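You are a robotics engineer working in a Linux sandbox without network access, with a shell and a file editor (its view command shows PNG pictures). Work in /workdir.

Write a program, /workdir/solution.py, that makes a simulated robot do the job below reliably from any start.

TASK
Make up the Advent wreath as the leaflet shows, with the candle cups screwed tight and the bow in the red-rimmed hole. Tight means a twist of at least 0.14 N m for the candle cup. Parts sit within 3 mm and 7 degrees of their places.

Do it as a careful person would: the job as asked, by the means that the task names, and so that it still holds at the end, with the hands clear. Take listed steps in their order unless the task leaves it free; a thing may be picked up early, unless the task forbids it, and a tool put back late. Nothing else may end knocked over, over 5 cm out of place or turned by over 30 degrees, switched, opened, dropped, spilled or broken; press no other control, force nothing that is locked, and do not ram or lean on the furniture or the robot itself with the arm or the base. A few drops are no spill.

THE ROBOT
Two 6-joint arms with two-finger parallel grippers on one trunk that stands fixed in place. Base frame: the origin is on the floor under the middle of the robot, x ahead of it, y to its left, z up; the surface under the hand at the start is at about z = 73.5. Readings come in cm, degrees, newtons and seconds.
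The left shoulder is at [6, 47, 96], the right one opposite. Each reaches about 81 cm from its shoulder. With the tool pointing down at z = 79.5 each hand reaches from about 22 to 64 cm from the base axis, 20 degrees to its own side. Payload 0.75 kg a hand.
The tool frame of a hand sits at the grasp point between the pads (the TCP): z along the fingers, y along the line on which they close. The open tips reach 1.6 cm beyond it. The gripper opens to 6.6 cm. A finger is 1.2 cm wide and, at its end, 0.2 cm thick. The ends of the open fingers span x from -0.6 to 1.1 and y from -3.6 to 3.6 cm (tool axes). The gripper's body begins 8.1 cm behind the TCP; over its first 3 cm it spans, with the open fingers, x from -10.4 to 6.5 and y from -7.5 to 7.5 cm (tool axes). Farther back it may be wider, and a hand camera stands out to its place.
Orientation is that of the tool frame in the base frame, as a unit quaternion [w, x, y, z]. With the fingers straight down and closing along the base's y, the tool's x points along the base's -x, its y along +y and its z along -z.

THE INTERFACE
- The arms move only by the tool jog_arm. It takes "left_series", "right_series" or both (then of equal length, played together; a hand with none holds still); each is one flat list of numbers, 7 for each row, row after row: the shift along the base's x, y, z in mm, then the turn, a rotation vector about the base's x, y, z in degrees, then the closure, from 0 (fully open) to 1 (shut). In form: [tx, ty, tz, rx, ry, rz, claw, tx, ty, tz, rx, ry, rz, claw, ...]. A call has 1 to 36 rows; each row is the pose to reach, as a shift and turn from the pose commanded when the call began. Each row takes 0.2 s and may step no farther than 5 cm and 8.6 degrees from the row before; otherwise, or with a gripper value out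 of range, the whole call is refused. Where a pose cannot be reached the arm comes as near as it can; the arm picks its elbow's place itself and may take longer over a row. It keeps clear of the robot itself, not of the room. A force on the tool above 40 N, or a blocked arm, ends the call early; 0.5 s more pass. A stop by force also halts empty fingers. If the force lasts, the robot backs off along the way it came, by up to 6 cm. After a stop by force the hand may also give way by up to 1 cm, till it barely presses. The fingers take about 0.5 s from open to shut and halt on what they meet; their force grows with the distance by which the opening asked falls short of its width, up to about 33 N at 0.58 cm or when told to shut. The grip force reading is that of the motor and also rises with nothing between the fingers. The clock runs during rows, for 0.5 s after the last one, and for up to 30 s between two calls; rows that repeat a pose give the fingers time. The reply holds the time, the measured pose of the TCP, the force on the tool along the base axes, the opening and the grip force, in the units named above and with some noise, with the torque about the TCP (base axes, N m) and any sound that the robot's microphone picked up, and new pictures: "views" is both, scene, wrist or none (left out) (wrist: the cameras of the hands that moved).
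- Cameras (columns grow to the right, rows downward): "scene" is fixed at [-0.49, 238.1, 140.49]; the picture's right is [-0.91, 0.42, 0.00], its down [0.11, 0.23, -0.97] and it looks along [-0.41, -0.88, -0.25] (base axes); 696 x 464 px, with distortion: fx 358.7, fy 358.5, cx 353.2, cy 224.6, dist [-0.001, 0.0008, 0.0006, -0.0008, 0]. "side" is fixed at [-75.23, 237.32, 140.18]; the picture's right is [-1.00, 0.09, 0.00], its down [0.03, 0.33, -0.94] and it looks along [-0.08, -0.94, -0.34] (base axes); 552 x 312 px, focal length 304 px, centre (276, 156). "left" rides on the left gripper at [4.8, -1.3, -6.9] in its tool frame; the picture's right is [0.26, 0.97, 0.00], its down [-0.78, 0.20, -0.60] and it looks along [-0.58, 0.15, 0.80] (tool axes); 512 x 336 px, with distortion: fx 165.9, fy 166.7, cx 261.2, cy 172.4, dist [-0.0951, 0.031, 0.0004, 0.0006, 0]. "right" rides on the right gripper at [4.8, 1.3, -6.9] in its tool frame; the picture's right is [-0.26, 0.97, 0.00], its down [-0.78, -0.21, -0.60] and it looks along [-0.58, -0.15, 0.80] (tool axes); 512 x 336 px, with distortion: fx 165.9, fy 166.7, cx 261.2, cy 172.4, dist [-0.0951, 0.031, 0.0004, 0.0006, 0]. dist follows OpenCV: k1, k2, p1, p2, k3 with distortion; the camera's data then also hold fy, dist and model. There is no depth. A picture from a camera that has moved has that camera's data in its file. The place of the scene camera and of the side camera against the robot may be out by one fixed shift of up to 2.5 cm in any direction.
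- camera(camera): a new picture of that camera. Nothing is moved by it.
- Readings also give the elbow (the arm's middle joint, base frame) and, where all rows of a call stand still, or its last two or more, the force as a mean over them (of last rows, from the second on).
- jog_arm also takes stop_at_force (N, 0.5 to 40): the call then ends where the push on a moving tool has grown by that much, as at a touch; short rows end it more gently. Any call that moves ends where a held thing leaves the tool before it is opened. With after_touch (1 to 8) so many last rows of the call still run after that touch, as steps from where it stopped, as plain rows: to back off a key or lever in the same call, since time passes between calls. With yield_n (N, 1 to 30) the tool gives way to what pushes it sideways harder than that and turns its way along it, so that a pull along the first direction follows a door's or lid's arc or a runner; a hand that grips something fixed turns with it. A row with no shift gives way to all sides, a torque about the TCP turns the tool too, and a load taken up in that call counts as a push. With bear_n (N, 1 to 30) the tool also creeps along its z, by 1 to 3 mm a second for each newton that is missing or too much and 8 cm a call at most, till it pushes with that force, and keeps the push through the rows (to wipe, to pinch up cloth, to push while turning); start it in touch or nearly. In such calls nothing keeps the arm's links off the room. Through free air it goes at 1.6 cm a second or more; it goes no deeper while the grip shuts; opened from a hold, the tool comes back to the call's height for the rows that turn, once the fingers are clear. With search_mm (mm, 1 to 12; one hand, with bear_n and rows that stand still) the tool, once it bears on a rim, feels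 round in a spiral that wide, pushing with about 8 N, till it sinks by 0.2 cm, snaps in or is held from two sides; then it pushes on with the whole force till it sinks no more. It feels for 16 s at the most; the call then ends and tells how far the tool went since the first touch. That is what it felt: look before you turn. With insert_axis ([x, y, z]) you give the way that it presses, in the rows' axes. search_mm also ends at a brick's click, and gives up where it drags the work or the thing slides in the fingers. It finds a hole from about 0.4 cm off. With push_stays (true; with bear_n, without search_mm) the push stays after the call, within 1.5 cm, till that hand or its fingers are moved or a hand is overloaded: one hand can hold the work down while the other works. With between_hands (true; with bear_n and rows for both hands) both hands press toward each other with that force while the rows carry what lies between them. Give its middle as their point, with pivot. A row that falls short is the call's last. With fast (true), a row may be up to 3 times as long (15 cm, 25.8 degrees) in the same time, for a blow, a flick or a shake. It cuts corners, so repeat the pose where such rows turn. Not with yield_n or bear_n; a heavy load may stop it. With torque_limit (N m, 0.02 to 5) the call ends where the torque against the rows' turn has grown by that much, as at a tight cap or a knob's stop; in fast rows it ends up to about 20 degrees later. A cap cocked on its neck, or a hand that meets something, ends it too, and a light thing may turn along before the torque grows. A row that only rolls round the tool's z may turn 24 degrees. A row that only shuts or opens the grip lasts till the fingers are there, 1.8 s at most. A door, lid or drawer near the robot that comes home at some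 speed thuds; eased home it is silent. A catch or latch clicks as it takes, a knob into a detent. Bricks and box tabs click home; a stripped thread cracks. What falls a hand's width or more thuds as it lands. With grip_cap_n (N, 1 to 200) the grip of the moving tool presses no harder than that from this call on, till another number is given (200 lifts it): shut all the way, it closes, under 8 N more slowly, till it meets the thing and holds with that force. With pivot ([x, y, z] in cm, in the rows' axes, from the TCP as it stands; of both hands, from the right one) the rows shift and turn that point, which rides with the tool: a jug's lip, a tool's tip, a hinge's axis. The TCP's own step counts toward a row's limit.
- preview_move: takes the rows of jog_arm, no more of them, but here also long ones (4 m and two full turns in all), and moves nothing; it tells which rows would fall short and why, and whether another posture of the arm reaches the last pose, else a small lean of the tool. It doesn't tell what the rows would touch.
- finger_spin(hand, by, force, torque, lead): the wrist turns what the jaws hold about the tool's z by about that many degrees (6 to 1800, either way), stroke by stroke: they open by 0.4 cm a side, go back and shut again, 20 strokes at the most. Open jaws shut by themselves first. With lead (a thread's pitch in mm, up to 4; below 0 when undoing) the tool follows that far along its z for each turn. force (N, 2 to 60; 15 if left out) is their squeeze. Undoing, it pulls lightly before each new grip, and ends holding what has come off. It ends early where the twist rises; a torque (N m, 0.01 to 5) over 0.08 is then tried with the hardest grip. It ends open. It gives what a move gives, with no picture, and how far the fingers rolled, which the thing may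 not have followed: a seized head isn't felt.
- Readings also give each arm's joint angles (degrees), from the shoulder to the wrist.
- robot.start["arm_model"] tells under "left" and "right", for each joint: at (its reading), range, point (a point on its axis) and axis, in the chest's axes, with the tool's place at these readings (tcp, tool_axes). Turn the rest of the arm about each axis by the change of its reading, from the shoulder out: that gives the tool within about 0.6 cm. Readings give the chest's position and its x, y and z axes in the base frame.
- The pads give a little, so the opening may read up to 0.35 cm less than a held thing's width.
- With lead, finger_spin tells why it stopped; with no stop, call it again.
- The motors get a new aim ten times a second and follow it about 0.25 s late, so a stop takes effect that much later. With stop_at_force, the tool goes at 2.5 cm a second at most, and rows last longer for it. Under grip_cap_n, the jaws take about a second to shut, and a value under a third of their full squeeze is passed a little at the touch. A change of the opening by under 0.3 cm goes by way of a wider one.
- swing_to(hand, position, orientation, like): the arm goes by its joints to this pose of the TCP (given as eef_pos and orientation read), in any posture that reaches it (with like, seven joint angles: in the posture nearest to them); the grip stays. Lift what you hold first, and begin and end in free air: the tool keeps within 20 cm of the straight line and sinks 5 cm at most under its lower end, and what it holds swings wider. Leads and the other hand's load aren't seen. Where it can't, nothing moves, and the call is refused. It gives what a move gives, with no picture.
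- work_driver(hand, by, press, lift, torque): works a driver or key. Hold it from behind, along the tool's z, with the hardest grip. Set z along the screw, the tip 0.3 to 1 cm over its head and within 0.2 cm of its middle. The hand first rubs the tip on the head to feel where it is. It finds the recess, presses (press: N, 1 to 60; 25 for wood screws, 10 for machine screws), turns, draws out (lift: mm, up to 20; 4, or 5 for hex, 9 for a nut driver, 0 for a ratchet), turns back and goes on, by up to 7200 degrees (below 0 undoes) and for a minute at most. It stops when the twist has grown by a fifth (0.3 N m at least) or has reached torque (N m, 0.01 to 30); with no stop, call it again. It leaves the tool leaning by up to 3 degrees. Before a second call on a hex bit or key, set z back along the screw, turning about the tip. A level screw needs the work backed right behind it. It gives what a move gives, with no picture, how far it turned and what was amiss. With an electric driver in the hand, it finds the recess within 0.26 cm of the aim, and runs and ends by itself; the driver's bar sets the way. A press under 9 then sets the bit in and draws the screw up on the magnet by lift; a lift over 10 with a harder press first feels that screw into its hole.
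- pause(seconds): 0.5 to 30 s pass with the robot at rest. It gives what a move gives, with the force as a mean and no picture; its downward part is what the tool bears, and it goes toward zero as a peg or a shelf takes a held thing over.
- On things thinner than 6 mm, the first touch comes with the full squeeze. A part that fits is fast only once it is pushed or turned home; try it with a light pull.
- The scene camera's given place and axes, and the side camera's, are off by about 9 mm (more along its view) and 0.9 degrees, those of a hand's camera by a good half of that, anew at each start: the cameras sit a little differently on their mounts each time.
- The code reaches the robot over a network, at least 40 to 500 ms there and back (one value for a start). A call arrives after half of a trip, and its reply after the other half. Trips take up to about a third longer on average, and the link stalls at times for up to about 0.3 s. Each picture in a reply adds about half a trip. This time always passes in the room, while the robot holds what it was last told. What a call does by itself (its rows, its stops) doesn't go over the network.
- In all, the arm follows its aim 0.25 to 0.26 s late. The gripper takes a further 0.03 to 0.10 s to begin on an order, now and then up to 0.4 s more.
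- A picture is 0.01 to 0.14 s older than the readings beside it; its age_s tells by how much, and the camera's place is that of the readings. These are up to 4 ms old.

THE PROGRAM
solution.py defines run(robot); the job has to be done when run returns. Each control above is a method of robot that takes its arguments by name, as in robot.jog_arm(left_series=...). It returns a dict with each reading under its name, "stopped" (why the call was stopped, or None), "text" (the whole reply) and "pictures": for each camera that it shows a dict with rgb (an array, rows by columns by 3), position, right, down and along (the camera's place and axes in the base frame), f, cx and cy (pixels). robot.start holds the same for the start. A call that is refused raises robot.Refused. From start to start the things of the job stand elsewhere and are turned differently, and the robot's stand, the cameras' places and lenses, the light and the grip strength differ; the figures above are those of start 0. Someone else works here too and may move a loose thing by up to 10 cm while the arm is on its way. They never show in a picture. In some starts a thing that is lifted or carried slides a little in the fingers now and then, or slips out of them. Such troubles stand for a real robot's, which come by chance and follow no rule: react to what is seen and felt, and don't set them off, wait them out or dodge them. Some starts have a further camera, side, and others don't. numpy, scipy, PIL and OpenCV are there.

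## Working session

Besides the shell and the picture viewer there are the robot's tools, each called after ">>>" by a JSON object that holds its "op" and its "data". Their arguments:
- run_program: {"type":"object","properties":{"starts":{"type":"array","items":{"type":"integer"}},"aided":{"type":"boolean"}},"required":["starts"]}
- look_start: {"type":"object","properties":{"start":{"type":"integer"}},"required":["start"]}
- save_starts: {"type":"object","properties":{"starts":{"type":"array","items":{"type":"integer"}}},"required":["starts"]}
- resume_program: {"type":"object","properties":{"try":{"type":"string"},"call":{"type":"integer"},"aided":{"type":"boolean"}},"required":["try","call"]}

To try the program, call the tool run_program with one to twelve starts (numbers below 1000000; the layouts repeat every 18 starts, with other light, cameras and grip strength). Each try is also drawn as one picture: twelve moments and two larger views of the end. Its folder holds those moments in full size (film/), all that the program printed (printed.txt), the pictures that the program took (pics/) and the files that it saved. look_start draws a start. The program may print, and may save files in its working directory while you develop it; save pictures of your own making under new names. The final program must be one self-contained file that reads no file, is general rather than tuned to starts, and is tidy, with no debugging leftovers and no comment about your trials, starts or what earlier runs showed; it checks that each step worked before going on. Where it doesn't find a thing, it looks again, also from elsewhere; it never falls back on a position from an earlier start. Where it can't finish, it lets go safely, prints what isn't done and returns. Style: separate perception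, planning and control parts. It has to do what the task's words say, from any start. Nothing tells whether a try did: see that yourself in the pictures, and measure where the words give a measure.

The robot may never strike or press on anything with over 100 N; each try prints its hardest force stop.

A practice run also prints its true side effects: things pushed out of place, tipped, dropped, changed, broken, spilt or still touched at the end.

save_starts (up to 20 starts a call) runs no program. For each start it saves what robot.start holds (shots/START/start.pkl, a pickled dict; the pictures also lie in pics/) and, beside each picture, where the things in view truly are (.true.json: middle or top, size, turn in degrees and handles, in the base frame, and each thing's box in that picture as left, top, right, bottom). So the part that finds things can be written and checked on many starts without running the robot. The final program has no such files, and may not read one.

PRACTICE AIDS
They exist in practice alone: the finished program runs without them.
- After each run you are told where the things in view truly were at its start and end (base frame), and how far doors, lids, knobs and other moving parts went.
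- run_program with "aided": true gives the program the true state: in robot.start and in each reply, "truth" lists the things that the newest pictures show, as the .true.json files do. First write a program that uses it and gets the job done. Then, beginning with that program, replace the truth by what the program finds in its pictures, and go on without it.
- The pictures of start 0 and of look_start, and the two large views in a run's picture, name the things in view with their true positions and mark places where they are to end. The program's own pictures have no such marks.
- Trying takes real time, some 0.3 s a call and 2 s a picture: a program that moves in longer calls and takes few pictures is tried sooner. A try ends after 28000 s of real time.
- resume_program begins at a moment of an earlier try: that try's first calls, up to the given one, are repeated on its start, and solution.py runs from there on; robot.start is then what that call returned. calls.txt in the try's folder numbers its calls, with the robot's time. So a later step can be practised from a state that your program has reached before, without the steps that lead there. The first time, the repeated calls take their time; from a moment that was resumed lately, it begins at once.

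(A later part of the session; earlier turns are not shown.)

View /workdir/view/s.png

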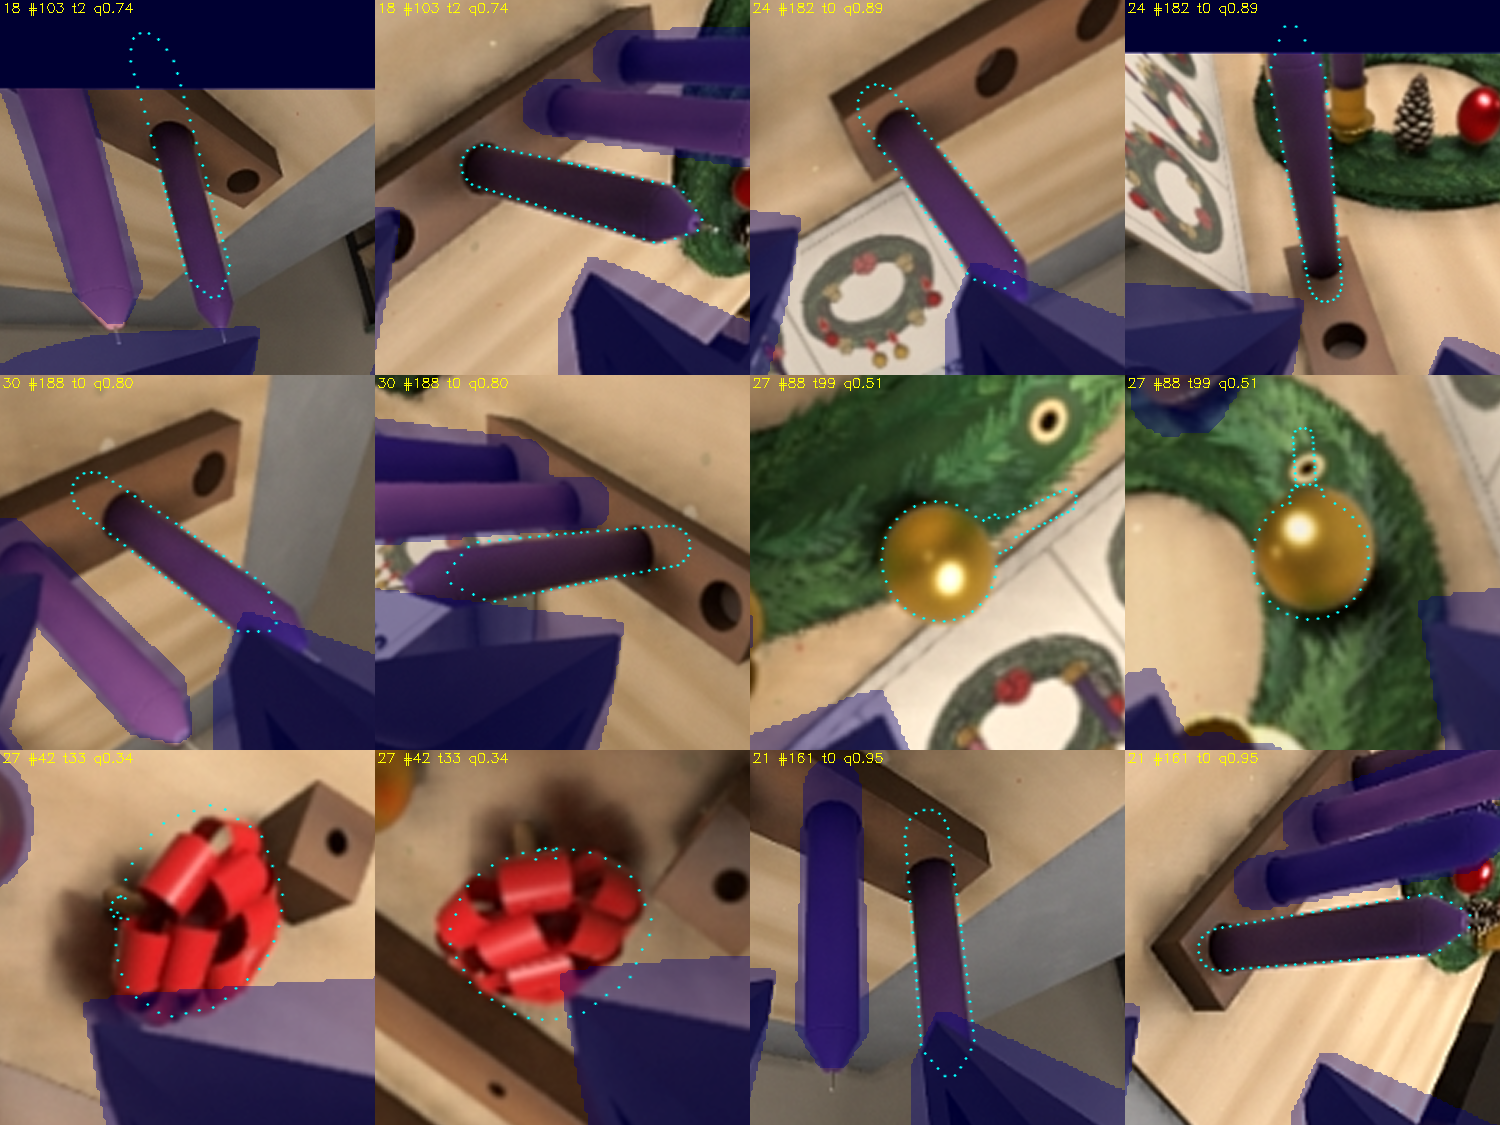

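```bash
cd /workdir; ls; ls dev; wc -l src/*.py
```

```text
dev
pics
runs
shots
solution.py
src
start0
view
build.py
c1.py
c2.py
c3.py
c4.py
c5.py
ca1.py
ca2.py
cache.py
cal1.py
cal2.py
cal3.py
cal4.py
cal5.py
calls.py
cn.py
cs.py
cu.py
dry.py
e1.py
e2.py
e3.py
e4.py
e5.py
e6.py
e7.py
e8.py
e9.py
ed.py
ed1.py
fake.py
fr.py
hc.py
hc2.py
hc3.py
hf.py
hf2.py
ib.py
ib2.py
kin.py
kp.py
lg.sh
lib0.py
lst.py
mont.py
pi.py
pj.py
pk.py
pl.py
pl2.py
pl3.py
plan0.py
rec.py
rep.py
rg.py
sb.py
sb2.py
sb3.py
sc.py
sh1.py
sh2.py
sheet.py
sol.py
src_025
t1.py
t2.py
t5.py
tr.py
tw.py
v1.py
v10.py
v11.py
v12.py
v13.py
v2.py
v3.py
v4.py
v5.py
v6.py
v7.py
v8.py
v9.py
viz.py
wx.py
x1.py
x2.py
x3.py
x4.py
x5.py
   239 src/10_geometry.py
   174 src/20_shapes.py
   234 src/30_calibration.py
   397 src/40_perception.py
   124 src/45_world.py
   356 src/50_planning.py
   396 src/60_control.py
   589 src/70_task.py
  2509 total
```

```bash
cd /workdir; cat src/10_geometry.py src/20_shapes.py
```

```text
import collections
import copy
import functools
import itertools

import cv2
import numpy as np
from scipy import ndimage
from scipy.sparse.csgraph import dijkstra
from scipy.spatial.distance import cdist
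from scipy.spatial.transform import Rotation

# Lengths are in cm and angles in degrees throughout.

# ======================================================================
# Geometry
# ======================================================================

SIDES = ("left", "right")
UP = np.array([0.0, 0.0, 1.0])
RAD = np.pi / 180


def other(side):
    return "right" if side == "left" else "left"


def norm(v):
    return np.linalg.norm(v, axis=-1)


def unit(v):
    v = np.asarray(v, float)
    return v / np.maximum(norm(v), 1e-12)[..., None]


def turn(vector):
    """Rotation matrix of a rotation vector."""
    return cv2.Rodrigues(np.asarray(vector, float) * RAD)[0]


def turn_vector(matrix):
    return Rotation.from_matrix(matrix).as_rotvec() / RAD


def angle_between(a, b):
    return np.arccos(np.clip(np.sum(unit(a) * unit(b), axis=-1), -1, 1)) / RAD


def heading(azimuth):
    angle = np.asarray(azimuth, float) * RAD
    return np.stack([np.cos(angle), np.sin(angle), np.zeros_like(angle)], axis=-1)


def azimuth_of(v):
    return np.arctan2(v[..., 1], v[..., 0]) / RAD


def wrap(angle):
    return (angle + 180) % 360 - 180


def skew(v):
    return np.array([[0, -v[2], v[1]], [v[2], 0, -v[0]], [-v[1], v[0], 0]])


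def about(axis, angle):
    """Rotation matrices about the x, y or z axis (0, 1, 2) for any number of angles."""
    angle = np.asarray(angle, float) * RAD
    i, j = (axis + 1) % 3, (axis + 2) % 3
    matrix = np.zeros(angle.shape + (3, 3))
    matrix[..., axis, axis] = 1
    matrix[..., i, i] = matrix[..., j, j] = np.cos(angle)
    matrix[..., j, i] = np.sin(angle)
    matrix[..., i, j] = -matrix[..., j, i]
    return matrix


def about_y(angle):
    return about(1, angle)


def about_z(angle):
    return about(2, angle)


def tool_axes(azimuth, lean=0.0):
    """Fingers down, leaning towards the azimuth; the camera sits behind them and looks that way."""
    return about_z(azimuth) @ about_y(180 - lean)


def frame(axis, beside=None):
    """Axes with z along a given axis and y as near to a second direction as can be."""
    if beside is None:
        beside = np.where(np.abs(axis[..., 2:]) < 0.9, np.cross(UP, axis), [0.0, 1.0, 0.0])
    x = unit(np.cross(beside, axis))
    return np.stack([x, np.cross(axis, x), axis + 0 * x], axis=-1)


def basis(axis):
    """Two unit vectors square to an axis and to each other."""
    return frame(axis).T[:2]


def apply(matrices, vectors):
    return np.einsum("...ij,...j->...i", matrices, vectors)


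def signed_distance(solid):
    """From the edge of a solid on a grid, in cells; below zero inside it."""
    if not solid.any() or solid.all():
        return np.float32(np.where(solid, -200, 200))
    return np.float32(ndimage.distance_transform_edt(~solid) - ndimage.distance_transform_edt(solid))


def corner_distance(a, b):
    """From a solid between two square faces, given the distances from each."""
    return np.hypot(np.maximum(a, 0), np.maximum(b, 0)) + np.minimum(np.maximum(a, b), 0)


class Kinematics:
    """One arm: base yaw, shoulder, elbow and a spherical wrist."""

    MOVING = [0, 1, 3, 4, 5, 6]
    UPPER = np.array([5.955, 0.0, 30.0])
    FORE = 30.0
    HAND = 19.975

    def __init__(self, start, side):
        model = start["arm_model"][side]
        self.shoulder = np.round(np.add(start["chest position"], model["point"][1]), 1)
        self.sense = np.sign(model["axis"][0][2])
        self.limits = np.array(model["range"], float)[self.MOVING]

    def chain(self, q):
        """Tool place and axes, and a point and the axis of each joint, for any number of postures."""
        base = about_z(self.sense * q[..., 0])
        upper = base @ about_y(q[..., 1])
        fore = upper @ about_y(q[..., 2])
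        rolled = fore @ about_z(self.sense * q[..., 3])
        axes = rolled @ about_y(q[..., 4]) @ about_z(self.sense * q[..., 5])
        elbow = self.shoulder + upper @ self.UPPER
        wrist = elbow + fore[..., 2] * self.FORE
        shoulder = np.broadcast_to(self.shoulder, elbow.shape)
        points = np.stack([shoulder, shoulder, elbow, wrist, wrist, wrist], axis=-2)
        spins = np.stack([self.sense * base[..., 2], base[..., 1], base[..., 1], self.sense * fore[..., 2],
                          rolled[..., 1], self.sense * axes[..., 2]], axis=-2)
        return wrist + axes[..., 2] * self.HAND, axes, points, spins

    def forward(self, q):
        return self.chain(q)[:2]

    def solutions(self, places, axes):
        """Elbow-up joint angles for many poses, with the wrist bent either way; NaN out of reach."""
        reach = places - axes[..., 2] * self.HAND - self.shoulder
        out, span, upper = np.hypot(reach[..., 0], reach[..., 1]), norm(reach), norm(self.UPPER)
        cosine = (span ** 2 - upper ** 2 - self.FORE ** 2) / (2 * upper * self.FORE)
        bend = np.arccos(np.where(np.abs(cosine) <= 1, cosine, np.nan))
        crook = np.arctan2(self.UPPER[0], self.UPPER[2])
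        lead = np.arctan2(self.FORE * np.sin(bend), upper + self.FORE * cosine)
        yaw = azimuth_of(reach)
        shoulder = (np.arctan2(out, reach[..., 2]) - lead - crook) / RAD
        elbow = (bend + crook) / RAD
        m = np.swapaxes(about_z(yaw) @ about_y(shoulder + elbow), -1, -2) @ axes
        pitch = np.arccos(np.clip(m[..., 2, 2], -1, 1)) / RAD
        roll = self.sense * np.arctan2(m[..., 1, 2], m[..., 0, 2]) / RAD
        spin = self.sense * np.arctan2(m[..., 2, 1], -m[..., 2, 0]) / RAD
        return np.array([np.stack([self.sense * yaw, shoulder, elbow, wrap(roll + half), sign * pitch,
                                   wrap(spin + half)], axis=-1) for half, sign in ((0, 1), (180, -1))])

    def inverse(self, place, axes, near=None):
        """The joint angles nearest to given ones, else those with the least forearm roll; None out of reach."""
        both = self.solutions(np.asarray(place, float), axes)
        if np.isnan(both).any():
            return None
        if near is None:
            return both[np.argmin(np.abs(both[:, 3]) + 1e3 * ~self.allows(both))]
        steps = wrap(both - near)
        return near + steps[np.argmin(norm(steps))]

    def allows(self, q, margin=4.0):
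        return np.all((q > self.limits[:, 0] + margin) & (q < self.limits[:, 1] - margin), axis=-1)

    def load(self, q):
        """Rough torque (N m) of the arm's own weight on the shoulder and the elbow."""
        _, axes, points, spins = self.chain(q)
        elbow, wrist = points[2], points[3]
        weights = np.array([8.0, 7.2, 6.6])
        centres = np.array([0.3 * self.shoulder + 0.7 * elbow, 0.38 * elbow + 0.62 * wrist,
                            wrist + 9 * axes[:, 2]])
        outward = np.cross(spins[1], UP)
        return np.array([weights @ ((centres - self.shoulder) @ outward),
                         weights[1:] @ ((centres[1:] - elbow) @ outward)]) / 100


class View:
    """A hand camera's picture together with the joint readings it was taken at."""

    def __init__(self, picture, side, joints, gap):
        self.rgb, self.side, self.joints, self.gap = picture["rgb"], side, joints, gap
        self.focal = np.array([picture["f"], picture.get("fy", picture["f"])])
        self.centre = np.array([picture["cx"], picture["cy"]])
        self.dist = np.array(picture.get("dist", np.zeros(5)), float)
        self.height, self.width = self.rgb.shape[:2]
        self.place = np.array(picture["position"], float)
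        self.axes = Rotation.from_matrix(
            np.array([picture["right"], picture["down"], picture["along"]]).T).as_matrix()
        self.tool = None

    def project(self, points):
        """Pixels of points; those behind the camera land far outside the picture."""
        local = (np.asarray(points, float) - self.place) @ self.axes
        flat = local[..., :2] / np.maximum(local[..., 2:], 1e-3)
        x, y = flat[..., 0], flat[..., 1]
        k1, k2, p1, p2, k3 = self.dist
        r2 = np.minimum(x * x + y * y, 4.0)
        scale = 1 + r2 * (k1 + r2 * (k2 + r2 * k3))
        bent = np.stack([x * scale + 2 * p1 * x * y + p2 * (r2 + 2 * x * x),
                         y * scale + 2 * p2 * x * y + p1 * (r2 + 2 * y * y)], axis=-1)
        return bent * self.focal + self.centre

    def flatten(self, pixels):
        """Undistorted coordinates on the plane one unit ahead of the camera."""
        matrix = np.array([[self.focal[0], 0, self.centre[0]], [0, self.focal[1], self.centre[1]], [0, 0, 1]])
        pixels = np.asarray(pixels, float)
        flat = cv2.undistortPointsIter(pixels.reshape(-1, 1, 2), matrix, self.dist, None, None, (3, 30, 1e-6))
        return flat.reshape(pixels.shape)

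    def rays(self, pixels):
        flat = self.flatten(pixels)
        return unit(np.concatenate([flat, np.ones_like(flat[..., :1])], axis=-1)) @ self.axes.T

    def on_level(self, pixels, z):
        rays = self.rays(pixels)
        return self.place + rays * ((z - self.place[2]) / np.minimum(rays[..., 2:], -1e-3))

    def inside(self, pixels, margin=0):
        x, y = pixels[..., 0], pixels[..., 1]
        return (x >= margin) & (x <= self.width - 1 - margin) & (y >= margin) & (y <= self.height - 1 - margin)


# ======================================================================
# Models of the parts and of the hand
# ======================================================================

MATERIALS = ("red", "gold", "cone", "wood", "wax", "purple", "pink", "rack", "grey", "green", "bare")


def dome(middle, radius, angles):
    return [(middle + radius * np.sin(angle * RAD), radius * np.cos(angle * RAD)) for angle in angles]


class Shape:
    """A solid of revolution: convex pieces of (height, radius), stacked from the end that goes into the wreath."""

    SLANTS = 60

    def __init__(self, middle, pieces, spacing=0.3, shank=2.3):
        self.middle, self.spacing, self.shank = middle, spacing, shank
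        self.materials = [MATERIALS.index(material) for material, _ in pieces]
        self.profiles = [np.array(profile, float) - [middle, 0] for _, profile in pieces]
        self.profile = np.vstack(self.profiles)
        self.width = self.profile[:, 1].max()
        self.top = self.profile[:, 0].max()
        # The two ends of a long shape are seen from different slants.
        self.stations = (0.5 - middle, self.top - 1) if self.top > 5 else (0,)

    def radius(self, height):
        """Radius at heights counted from the middle."""
        return np.max([np.interp(height, *profile.T, left=0, right=0) for profile in self.profiles], axis=0)

    def depth(self, axes):
        """How far the lowest point lies under the middle."""
        rise = axes[..., 2:]
        return np.max(self.profile[:, 1] * np.sqrt(1 - np.minimum(rise ** 2, 1)) - self.profile[:, 0] * rise, axis=-1)

    def silhouette(self, slant):
        """Visible outline seen from a slant to the axis: rows of point, normal, piece and length."""
        frame = np.array([[-np.cos(slant), 0, np.sin(slant)], [0, 1, 0]])
        ways = heading(np.arange(1.5, 360, 3))[:, :2]
        normals = ways @ frame
        outward = unit(normals[:, :2])
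        reaches = [np.c_[normals[:, 2], norm(normals[:, :2])] @ profile.T for profile in self.profiles]
        rows = []
        for piece, (profile, reach) in enumerate(zip(self.profiles, reaches)):
            height, radius = profile[reach.argmax(axis=1)].T
            corners = np.c_[outward * radius[:, None], height]
            corners = np.vstack([corners, corners[:1]])
            run = np.r_[0, np.cumsum(norm(np.diff(corners @ frame.T, axis=0)) + 1e-9)]
            count = int(run[-1] / (self.spacing * (0.6 if radius.max() < 0.6 else 1))) + 1
            stations = (np.arange(count) + 0.5) * run[-1] / count
            points, ahead, behind = (np.transpose([np.interp(stations + lead, run, column, period=run[-1])
                                                   for column in corners.T]) for lead in (0, 0.08, -0.08))
            normal = unit((ahead - behind) @ frame.T)[:, ::-1] * [1, -1] @ frame
            seen = np.ones(count, bool)
            for neighbour, (its_profile, its_reach) in enumerate(zip(self.profiles, reaches)):
                if neighbour != piece:
                    covers = (points @ normals.T < its_reach.max(axis=1) + 0.04).all(axis=1)
                    hides = (neighbour > piece) == (slant < np.pi / 2) or abs(slant - np.pi / 2) < 0.2
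                    joins = norm(points[:, :2]) < np.interp(points[:, 2], *its_profile.T, left=0, right=0)
                    seen &= ~(covers & (hides or self.materials[neighbour] == self.materials[piece]) | joins)
            rows.append(np.c_[points, normal, np.full(count, piece), np.full(count, run[-1] / count)][seen])
        return np.vstack(rows)

    def outlines(self):
        """Silhouettes for all slants, padded with rows of no length."""
        found = [self.silhouette((step + 0.5) * np.pi / self.SLANTS) for step in range(self.SLANTS)]
        table = np.zeros((self.SLANTS, max(map(len, found)), 8), np.float32)
        for step, rows in enumerate(found):
            table[step, :len(rows)] = rows
        return table

    def field(self):
        """Distance from the surface over height and radius, in cells of half a millimetre."""
        return 0.05 * signed_distance(np.arange(0, 12, 0.05) < self.radius(np.arange(-12, 12, 0.05))[:, None])


STEM = ("wood", [(0, 0.05), (0.22, 0.285), (2.4, 0.285)])
CAP = ("gold", [(2.2, 0.48), (2.9, 0.48)])
BALL = dome(4.22, 1.6, range(-90, 91, 6))
CANDLE = [(0, 0.88), (0.5, 1.05), (11.7, 1.05), (12.9, 0.25)]
SHAPES = {
    "cup": Shape(2.3, [("gold", [(0, 1.0), (0.95, 1.0)]), ("gold", [(0.87, 1.88), (1.05, 1.9)]),
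                       ("gold", [(1.0, 1.32), (3.3, 1.32)])], shank=-1),
    "bow": Shape(3.2, [STEM, ("red", [(2.2, 1.6), (2.5, 2.5), (3.1, 2.68), (3.9, 2.35), (4.7, 1.55), (5.15, 0.6)])],
                 0.4),
    "cone": Shape(3.5, [STEM, ("cone", [(2.2, 0.6), (2.5, 1.15), (2.9, 1.43), (3.5, 1.53), (4.2, 1.43), (5.0, 1.18),
                                        (5.8, 0.82), (6.35, 0.42)])]),
    "gold": Shape(4.22, [STEM, CAP, ("gold", BALL)]),
    "red": Shape(4.22, [STEM, CAP, ("red", BALL)]),
    "purple": Shape(6.5, [("wax", CANDLE)], 0.4),
    "pink": Shape(6.5, [("wax", CANDLE)], 0.4),
    "hole": Shape(0, [("bare", [(-0.02, 0.65), (0, 0.65)])], 0.15, -1),
    "disc": Shape(0, [("bare", [(-0.02, 0.9), (0, 0.9)])], 0.18, -1),
}
BAUBLES = ("gold", "red")
PICKS = ("bow", "cone") + BAUBLES
CANDLES = ("purple", "pink")


class Part:
    """A part's kind, the place of its middle, and its axis, which points away from its foot."""

    def __init__(self, kind, centre, axis, quality=1.0):
        self.kind, self.shape, self.quality = kind, SHAPES[kind], quality
        self.centre, self.axis = np.array(centre, float), unit(axis)

    @property
    def foot(self):
        return self.centre - self.shape.middle * self.axis

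    @property
    def tilt(self):
        return angle_between(self.axis, UP)

    def moved(self, place, axes):
        """The same part, taken from a frame's own axes into the frame's surroundings."""
        return Part(self.kind, place + axes @ self.centre, axes @ self.axis, self.quality)

    def within(self, place, axes):
        return self.moved(-axes.T @ place, axes.T)

    def distance(self, points):
        """From the part's surface, for points within 12 cm of it."""
        offset = points - self.centre
        height = offset @ self.axis
        radius = np.sqrt(np.maximum(np.sum(offset * offset, axis=-1) - height ** 2, 0))
        field = self.shape.field
        return field[np.clip((height + 12.025) / 0.05, 0, len(field) - 1).astype(int),
                     np.minimum(radius / 0.05 + 0.5, field.shape[1] - 1).astype(int)]

    def spheres(self):
        """Centres and radii of spheres that stand in for the part."""
        heights = np.linspace(0.3 - self.shape.middle, self.shape.top - 0.5, 7)
        return self.centre + heights[:, None] * self.axis, self.shape.radius(heights)

    def hull(self, margin=0.0):
        """Points round each convex piece of the part."""
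        circle = heading(np.arange(0, 360, 30))[:, :2] @ basis(self.axis)
        return [np.vstack([self.centre + (height + sign * margin) * self.axis + (radius + margin) * circle
                           for height, radius in profile for sign in (1, -1)]) for profile in self.shape.profiles]


def standing(kind, foot):
    return Part(kind, foot + SHAPES[kind].middle * UP, UP)


def finger_section(z):
    """A finger's extent along the tool's x, and its thickness, at a level along the tool's z."""
    return (np.interp(z, [-6.3, 1.5], [-3.3, -0.6]), np.interp(z, [-7.3, -3.8, 1.5], [2.3, 2.8, 1.05]),
            np.interp(z, [-5.1, 1.5], [2.7, 0.2]))


def finger_corners(gap, sign):
    z = np.linspace(-7.3, 1.5, 12)
    low, high, thickness = finger_section(z)
    return np.vstack([np.c_[x, sign * (gap / 2 + share * thickness), z] for x in (low, high) for share in (0, 1)])


@functools.cache
def hand_spheres(gap):
    """Centres (tool frame) and radii of spheres that enclose the hand, with more room far from the tips."""
    rows = [(-0.5, y, -9.4, 3.2) for y in (-5.6, -1.9, 1.9, 5.6)] + [(0, 0, z, 4.2) for z in (-13, -16.5, -20)]
    rows += [(x, y, z, 3.1) for x, z in ((-8.2, -10.3), (-6.5, -12)) for y in (-0.8, 0.8)]
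    rows += [(5, y, -7.7, 2.1) for y in (-1.2, 1.2)]
    for z in (1.4, 0.8, 0, -1, -2.2, -3.6, -5.3):
        low, high, thickness = finger_section(z)
        for x in np.linspace(low + thickness / 2, high - thickness / 2, 3):
            rows += [(x, sign * (gap + thickness) / 2, z, thickness / 2 + 0.06 * (1.5 - z)) for sign in (1, -1)]
    rows = np.array(rows, float)
    return rows[:, :3], rows[:, 3]
```

```bash
cd /workdir; cat src/30_calibration.py src/45_world.py
```

```text
# ======================================================================
# Perception: the wreath, and the arms' true geometry measured against it
# ======================================================================

RING = 12.0
# Each site of the wreath: its bearing from the back as the leaflet draws it, and its mark.
SITES = [(180, "red"), (135, "stud"), (112, "hole"), (90, "hole"), (68, "hole"), (45, "stud"), (12, "hole"),
         (-12, "hole"), (-45, "stud"), (-68, "hole"), (-90, "hole"), (-112, "hole"), (-135, "stud")]
BEARINGS = np.array([bearing for bearing, _ in SITES], float)


def green_mask(rgb):
    r, g, b = np.moveaxis(rgb.astype(np.float32), -1, 0)
    return (g > 1.1 * r + 2) & (g > 1.05 * b)


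def find_marks(view):
    """Rims and washers: bright patches enclosed by green. Returns (pixel, kind) pairs."""
    image = view.rgb.astype(np.float32)
    labels, _ = ndimage.label(~ndimage.binary_closing(green_mask(view.rgb)))
    marks = []
    for index, box in enumerate(ndimage.find_objects(labels), 1):
        rows, columns = box
        if min(rows.start, columns.start) < 3 or rows.stop > view.height - 3 or columns.stop > view.width - 3:
            continue
        box = np.s_[rows.start - 2:rows.stop + 2, columns.start - 2:columns.stop + 2]
        patch, blob = image[box], labels[box] == index
        if not 14 <= blob.sum() <= 2500:
            continue
        pixels = patch[blob]
        bright = pixels[pixels[:, 0] >= np.percentile(pixels[:, 0], 80)].mean(axis=0)
        if bright[0] < 90:
            continue
        kind = "red" if bright[0] > 1.6 * bright[1] else "hole" if bright[0] > 1.18 * bright[2] else "stud"
        level = patch[..., 0] - (0.5 * patch[..., 1] if kind == "red" else 0)
        fine = cv2.resize(level * ndimage.binary_dilation(blob), None, fx=4, fy=4, interpolation=cv2.INTER_CUBIC)
        points = np.argwhere(fine > 0.6 * np.percentile(level[blob], 85))[:, ::-1]
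        if len(points) < 50:
            continue
        outline = (cv2.convexHull(points.astype(np.int32))[:, 0] + 0.5) / 4 - 0.5
        marks.append((outline + [box[1].start, box[0].start], kind))
    return marks


def mark_centre(view, outline):
    """The pixel of a level disc's true centre, and the disc's widths along its two axes."""
    flat = view.on_level(outline, view.place[2] - 10)[:, :2] - view.place[:2]
    moments = cv2.moments(flat.astype(np.float32))
    area = max(moments["m00"], 1e-9)
    centre = np.array([moments["m10"], moments["m01"]]) / area
    spread = np.linalg.eigvalsh([[moments["mu20"], moments["mu11"]], [moments["mu11"], moments["mu02"]]]) / area
    return view.project(view.place + np.append(centre, -10)), 4 * np.sqrt(np.maximum(spread, 0)) / 10


class Calibration:
    """Joint zero errors, camera mounts and the wreath's pose, fitted to the marks seen so far."""

    WREATH = slice(0, 4)
    PER_ARM = 14
    ARM_SPREAD = np.r_[2, 2, 2, 5, 2, 2, 0.1, 0.2, [0.5] * 3, [0.5] * 3]
    JOINT_NOISE = 0.1
    PIXEL_NOISE = 0.2

    def __init__(self, kinematics, table_z):
        self.kinematics = kinematics
        self.mounts = {}
        self.sightings = []
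        self.found = False
        self.prior = np.zeros(4 + 2 * self.PER_ARM)
        self.prior[2] = table_z + 3.95
        self.spread = np.r_[50, 50, 0.12, 90, self.ARM_SPREAD, self.ARM_SPREAD]
        self.values = self.prior.copy()
        self.information = np.diag(self.spread ** -2.0)

    def first(self, side):
        return 4 + self.PER_ARM * SIDES.index(side)

    def joint_error(self, side, q):
        """What the true joint angles have more than the readings."""
        own = self.values[self.first(side):]
        error = own[:6].copy()
        error[1:3] += own[6:8] * self.kinematics[side].load(q)
        return error

    def mount(self, side):
        own = self.values[self.first(side):]
        place, axes = self.mounts[side]
        return place + own[8:11], turn(own[11:14]) @ axes

    def sites(self):
        x, y, z, yaw = self.values[self.WREATH]
        return np.array([x, y, z]) + RING * np.array([heading(bearing + yaw) for bearing in BEARINGS])

    def locate(self, view, slack=0.0):
        """Give a view the camera's and the tool's true pose."""
        q = view.joints + self.joint_error(view.side, view.joints) + slack
        view.tool = place, axes = self.kinematics[view.side].forward(q)
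        offset, tilt = self.mount(view.side)
        view.place, view.axes = place + axes @ offset, axes @ tilt
        return view

    def adopt(self, view):
        """Take the nominal mount from the first view of a hand and sharpen the joint readings of each."""
        arm = self.kinematics[view.side]
        place, axes = arm.forward(view.joints)
        offset, tilt = self.mounts.setdefault(view.side, (axes.T @ (view.place - place), axes.T @ view.axes))
        axes = view.axes @ tilt.T
        sharper = arm.inverse(view.place - axes @ offset, axes, view.joints)
        if sharper is not None and np.abs(sharper - view.joints).max() < 0.15:
            view.joints = (view.joints + sharper) / 2
        return self.locate(view)

    def linearise(self, view, points):
        """Flat picture coordinates of points and their change with joints, own parameters and the points."""
        arm = self.kinematics[view.side]
        _, axes, pivots, spins = arm.chain(view.joints + self.joint_error(view.side, view.joints))
        self.locate(view)
        local = (points - view.place) @ view.axes
        flat = local[:, :2] / local[:, 2:]
        by_local = np.concatenate([np.tile(np.eye(2), (len(points), 1, 1)), -flat[:, :, None]], axis=2)
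        by_point = by_local / local[:, 2, None, None] @ view.axes.T
        by_joint = -by_point @ np.cross(spins, points[:, None] - pivots).transpose(0, 2, 1) * RAD
        by_tilt = by_point @ np.array([skew(v) for v in points - view.place]) @ axes * RAD
        by_own = np.concatenate([by_joint, by_joint[..., 1:3] * arm.load(view.joints), -by_point @ axes, by_tilt], 2)
        return flat, by_joint, by_own, by_point

    def equations(self, view, indices, seen):
        """Residuals in pixels of one view's marks, their Jacobian and that by the joints alone."""
        sites = self.sites()[indices]
        flat, by_joint, by_own, by_point = self.linearise(view, sites)
        jacobian = np.zeros((len(indices), 2, len(self.values)))
        jacobian[..., :3] = by_point
        jacobian[..., 3] = np.einsum("nij,nj->ni", by_point, np.cross(UP, sites - self.values[:3])) * RAD
        jacobian[..., self.first(view.side):self.first(view.side) + self.PER_ARM] = by_own
        focal = view.focal[0]
        return (focal * (seen - flat).ravel(), focal * jacobian.reshape(-1, len(self.values)),
                focal * by_joint.reshape(-1, 6))

    def weigh(self, residual, by_joint):
        """Weights that allow for each view's own small joint slack and for stray marks."""
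        noise = np.full(len(residual), self.PIXEL_NOISE)
        shared = self.JOINT_NOISE ** 2 * by_joint @ by_joint.T
        for _ in range(3):
            weight = np.linalg.inv(np.diag(noise ** 2) + shared)
            left = noise ** 2 * (weight @ residual)
            noise = self.PIXEL_NOISE * np.sqrt(1 + (left / (2 * self.PIXEL_NOISE)) ** 2)
        return weight

    def solve(self, rounds=2):
        for step in range(rounds):
            information = np.diag(self.spread ** -2.0)
            pull = information @ (self.prior - self.values)
            for view, indices, seen in self.sightings:
                residual, jacobian, by_joint = self.equations(view, indices, seen)
                settled = step >= rounds - 2
                weight = self.weigh(residual * settled, by_joint)
                if settled:
                    weight /= max(1.0, residual @ weight @ residual / (4 * len(residual)))
                information += jacobian.T @ weight @ jacobian
                pull += jacobian.T @ weight @ residual
            self.values += np.linalg.solve(information, pull)
            self.information = information

    def recognise(self, view, pixels, kinds):
        """Match marks to sites by their pattern alone. Returns site index -> mark index."""
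        flat = view.flatten(pixels)
        level = view.on_level(pixels, self.values[2])[:, :2] @ [1, 1j]
        ring = RING * np.exp(1j * BEARINGS * RAD)
        alike = np.array([[kind == mark or {kind, mark} == {"stud", "hole"} for _, mark in SITES] for kind in kinds])
        same = np.array([[kind == mark for _, mark in SITES] for kind in kinds])
        guesses = []
        for a, b in itertools.combinations(range(len(level)), 2):
            if abs(level[a] - level[b]) < 8:
                continue
            for i, j in itertools.product(np.flatnonzero(same[a]), np.flatnonzero(same[b])):
                gain = (level[a] - level[b]) / (ring[i] - ring[j]) if i != j else 0
                centre = level[a] - gain * ring[i]
                if not 0.8 < abs(gain) < 1.25:
                    continue
                if self.found and (abs(wrap(np.angle(gain) / RAD - self.values[3])) > 15
                                   or abs(centre - self.values[:2] @ [1, 1j]) > 8):
                    continue
                apart = np.abs(level[:, None] - centre - gain * ring) + 9 * ~alike + 0.8 * ~same
                guesses.append((np.minimum(apart.min(axis=1), 2).sum(), apart))
        model = np.c_[ring.real, ring.imag, np.zeros(len(ring))]
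        best = {}
        for _, apart in sorted(guesses, key=lambda guess: guess[0])[:12]:
            pairs = {site: mark for mark, site in enumerate(apart.argmin(axis=1))
                     if apart[mark, site] < 2 and apart[:, site].argmin() == mark}
            while len(pairs) >= max(6, len(best) + 1):
                points, seen = model[list(pairs)], flat[list(pairs.values())]
                _, spin, shift = cv2.solvePnP(points, seen, np.eye(3), None, flags=cv2.SOLVEPNP_SQPNP)
                error = norm(cv2.projectPoints(points, spin, shift, np.eye(3), None)[0][:, 0] - seen) * view.focal[0]
                if error.max() < 1.0:
                    best = pairs
                    break
                pairs.pop(list(pairs)[error.argmax()])
        return best

    def observe(self, view, bare=range(len(SITES))):
        """Use the marks in a view; bare lists the sites that nothing covers yet. Returns how many were used."""
        pixels, kinds = [], []
        for outline, kind in find_marks(view):
            pixel, widths = mark_centre(view, outline)
            widths = widths * (view.place[2] - self.values[2])
            if 0.9 < widths[0] and widths[1] < min(2.9, 1.2 * widths[0] + 0.1):
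                pixels.append(pixel)
                kinds.append(kind)
        if not pixels:
            return 0
        pixels = np.array(pixels)
        trained = sum(seen.side == view.side for seen, _, _ in self.sightings) >= 5
        if trained:
            apart = norm(view.on_level(pixels, self.values[2])[:, None] - self.sites())
            pairs = {site: apart[:, site].argmin() for site in bare if apart[:, site].min() < 0.9}
        else:
            pairs = self.recognise(view, pixels, kinds) if len(pixels) >= 6 else {}
        if not pairs or not self.found and 0 not in pairs:
            return 0
        indices, pixels = list(pairs), pixels[list(pairs.values())]
        if not self.found:
            level = view.on_level(pixels, self.values[2])[:, :2] @ [1, 1j]
            ring = RING * np.exp(1j * BEARINGS[indices] * RAD)
            yaw = np.angle(np.vdot(ring - ring.mean(), level - level.mean()))
            centre = level.mean() - ring.mean() * np.exp(1j * yaw)
            self.values[[0, 1, 3]] = self.prior[[0, 1, 3]] = centre.real, centre.imag, yaw / RAD
            self.found = True
        self.sightings.append((view, indices, view.flatten(pixels)))
        self.solve(2 if trained else 5)
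        residual, _, by_joint = self.equations(*self.sightings[-1])
        self.locate(view, self.JOINT_NOISE ** 2 * by_joint.T @ self.weigh(residual, by_joint) @ residual)
        return len(indices)


# ======================================================================
# Perception: what stands where
# ======================================================================

class World:
    """The wreath, the parts and the fixed things round them, as distances for the planner."""

    CELL = 0.25
    BOARD, RACK, RIM = 0.9, 2.5, 3.0
    CUP_SEAT = 0.05
    LEAFLET_DEPTH, LEAFLET_HEIGHT = 22.0, 27.0
    TRUNK_FRONT, TRUNK_TOP = 16.5, 89.0
    TABLE_DEPTH, TABLE_WIDTH = 46.0, 68.0

    def __init__(self, calibration):
        self.centre, self.yaw = calibration.values[:3].copy(), calibration.values[3]
        self.board = self.centre[2] - self.RIM
        self.area = np.array([[self.TRUNK_FRONT + 2, self.centre[1] - 66], [self.centre[0] + 38, self.centre[1] + 62]])
        self.cells = np.stack(np.meshgrid(*(np.arange(low, high, self.CELL) for low, high in self.area.T),
                                          indexing="ij"), axis=-1)
        self.to_board = np.full(self.cells.shape[:2], -1, np.float32)
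        self.to_rack = self.to_board + 50
        self.leaflet = self.centre[0] + RING + 4, self.centre[1] - 22, self.centre[1] + 22
        self.corner = self.centre[:2] + [self.TABLE_DEPTH, -self.TABLE_WIDTH]
        self.headroom = 14.0
        self.loose, self.seated = [], {}

    def site(self, index):
        return self.centre + RING * heading(BEARINGS[index] + self.yaw)

    def mark(self, index):
        return standing("hole" if SITES[index][1] == "hole" else "disc", self.site(index))

    def seat(self, index, kind):
        """Where a part belongs."""
        height = -2.2 if kind in PICKS else self.CUP_SEAT + (1.1 if kind in CANDLES else 0)
        return standing(kind, self.site(index) + height * UP)

    def topmost(self, index):
        return self.seat(index, self.seated[index][-1]) if self.seated.get(index) else self.mark(index)

    def parts(self, but=None):
        seated = [self.seat(index, kind) for index, kinds in self.seated.items() for kind in kinds]
        return [part for part in self.loose if part is not but] + seated

    def on_wreath(self, point):
        return abs(norm((point - self.centre)[:2]) - RING) < 3.5

    def plain_board(self, point):
        """Whether the board is known to lie all round under a point."""
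        return not self.on_wreath(point) and self.beside(point[None], self.to_board)[0] < -4

    def sits(self, part, index):
        """Whether a part is in its place; a cup may have yet to be screwed down."""
        offset = part.centre - self.seat(index, part.kind).centre
        return norm(offset[:2]) < 0.5 and offset[2] < (1.2 if part.kind == "cup" else 0.4) and part.tilt < 10

    def level(self, height):
        return np.concatenate([self.cells, np.full(self.cells.shape[:2] + (1,), self.board + height)], axis=-1)

    def map_leaflet(self, views):
        """The leaflet is the pale thing that stands on the board behind the wreath."""
        (grey,), _ = consensus(views, self.level(0), ["grey"])
        x, y = self.cells[:, 0, 0], self.cells[0, :, 1]
        rows = np.flatnonzero((grey[:, np.abs(y - self.centre[1]) < 10].mean(axis=1) > 0.4) & (x > self.centre[0] + RING))
        if len(rows):
            pale = (grey[rows[0]:rows[0] + 8].mean(axis=0) > 0.3) & (np.abs(y - self.centre[1]) < 30)
            labels, _ = ndimage.label(ndimage.binary_closing(pale, iterations=12))
            span = y[labels == np.bincount(labels[labels > 0], minlength=1).argmax()]
            self.leaflet = x[rows[0]] - 1.0, span.min() - 0.5, span.max() + 0.5

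    def map_ground(self, views):
        """Where the board ends and where the racks stand."""
        views = without(views, self.loose, 0.15)
        (grey,), weight = consensus(views, self.level(0), ["grey"])
        weight = np.minimum(weight, 1)
        table = ndimage.gaussian_filter(grey * weight, 4) > 0.55 * ndimage.gaussian_filter(weight, 4) + 1e-3
        self.to_board = self.CELL * signed_distance(~table)
        (rack,), weight = consensus(views, self.level(self.RACK - 0.2), ["rack"])
        rack = ndimage.binary_opening(ndimage.binary_closing((rack > 0.55) & (weight > 0.5), iterations=3), iterations=2)
        self.to_rack = self.CELL * signed_distance(rack)
        self.headroom = 0.0

    def beside(self, points, to_edge):
        """How far points lie beside the edge of something mapped; below zero over it."""
        inside = np.all((points[:, :2] > self.area[0]) & (points[:, :2] < self.area[1] - self.CELL), axis=1)
        return np.where(inside, sample(to_edge, (points[:, 1::-1] - self.area[0, ::-1]) / self.CELL), 50)

    def slab_distance(self, points, to_edge, top):
        return corner_distance(self.beside(points, to_edge), points[:, 2] - top)

    def fixed_distance(self, points):
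        """To the leaflet, the wreath, the robot's trunk, the walls and the spool in their corner."""
        x, y, z = points.T
        front, right, left = self.leaflet
        half, height = self.LEAFLET_DEPTH / 2, self.LEAFLET_HEIGHT
        slope = (np.abs(x - front - half) * height + (z - self.board - height) * half) / np.hypot(half, height)
        leaflet = corner_distance(slope, np.maximum(right - y, y - left))
        out = np.maximum(np.abs(np.hypot(x - self.centre[0], y - self.centre[1]) - RING) - 1.2, 0)
        wreath = np.hypot(out, np.maximum(z - self.centre[2] + 1.7, 0)) - 1.7
        trunk = np.maximum(x - self.TRUNK_FRONT, z - self.TRUNK_TOP)
        back, side = self.corner[0] - x, y - self.corner[1]
        spool = np.maximum(np.hypot(back - 9, side - 9) - 7.5, z - self.board - 8)
        return np.min([leaflet, wreath, trunk, back, side, spool], axis=0)

    def distance(self, points, without=(), give=0.0):
        """To the nearest thing, leaving out some loose parts and letting the others yield by a give."""
        nearest = np.minimum(self.fixed_distance(points), points[:, 2] - self.board - self.headroom + self.BOARD)
        low = np.flatnonzero(points[:, 2] < self.board + 23)
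        points, least = points[low], nearest[low]
        if len(low):
            least = np.minimum(least, self.slab_distance(points, self.to_board, self.board))
            least = np.minimum(least, self.slab_distance(points, self.to_rack, self.board + self.RACK))
        for part in self.parts():
            if part not in without:
                reach = part.shape.middle + 5
                near = np.flatnonzero((np.abs(points[:, 0] - part.centre[0]) < reach)
                                      & (np.abs(points[:, 1] - part.centre[1]) < reach))
                yields = give if part in self.loose and part.kind not in CANDLES else 0
                least[near] = np.minimum(least[near], part.distance(points[near]) + yields)
        nearest[low] = least
        return nearest
```

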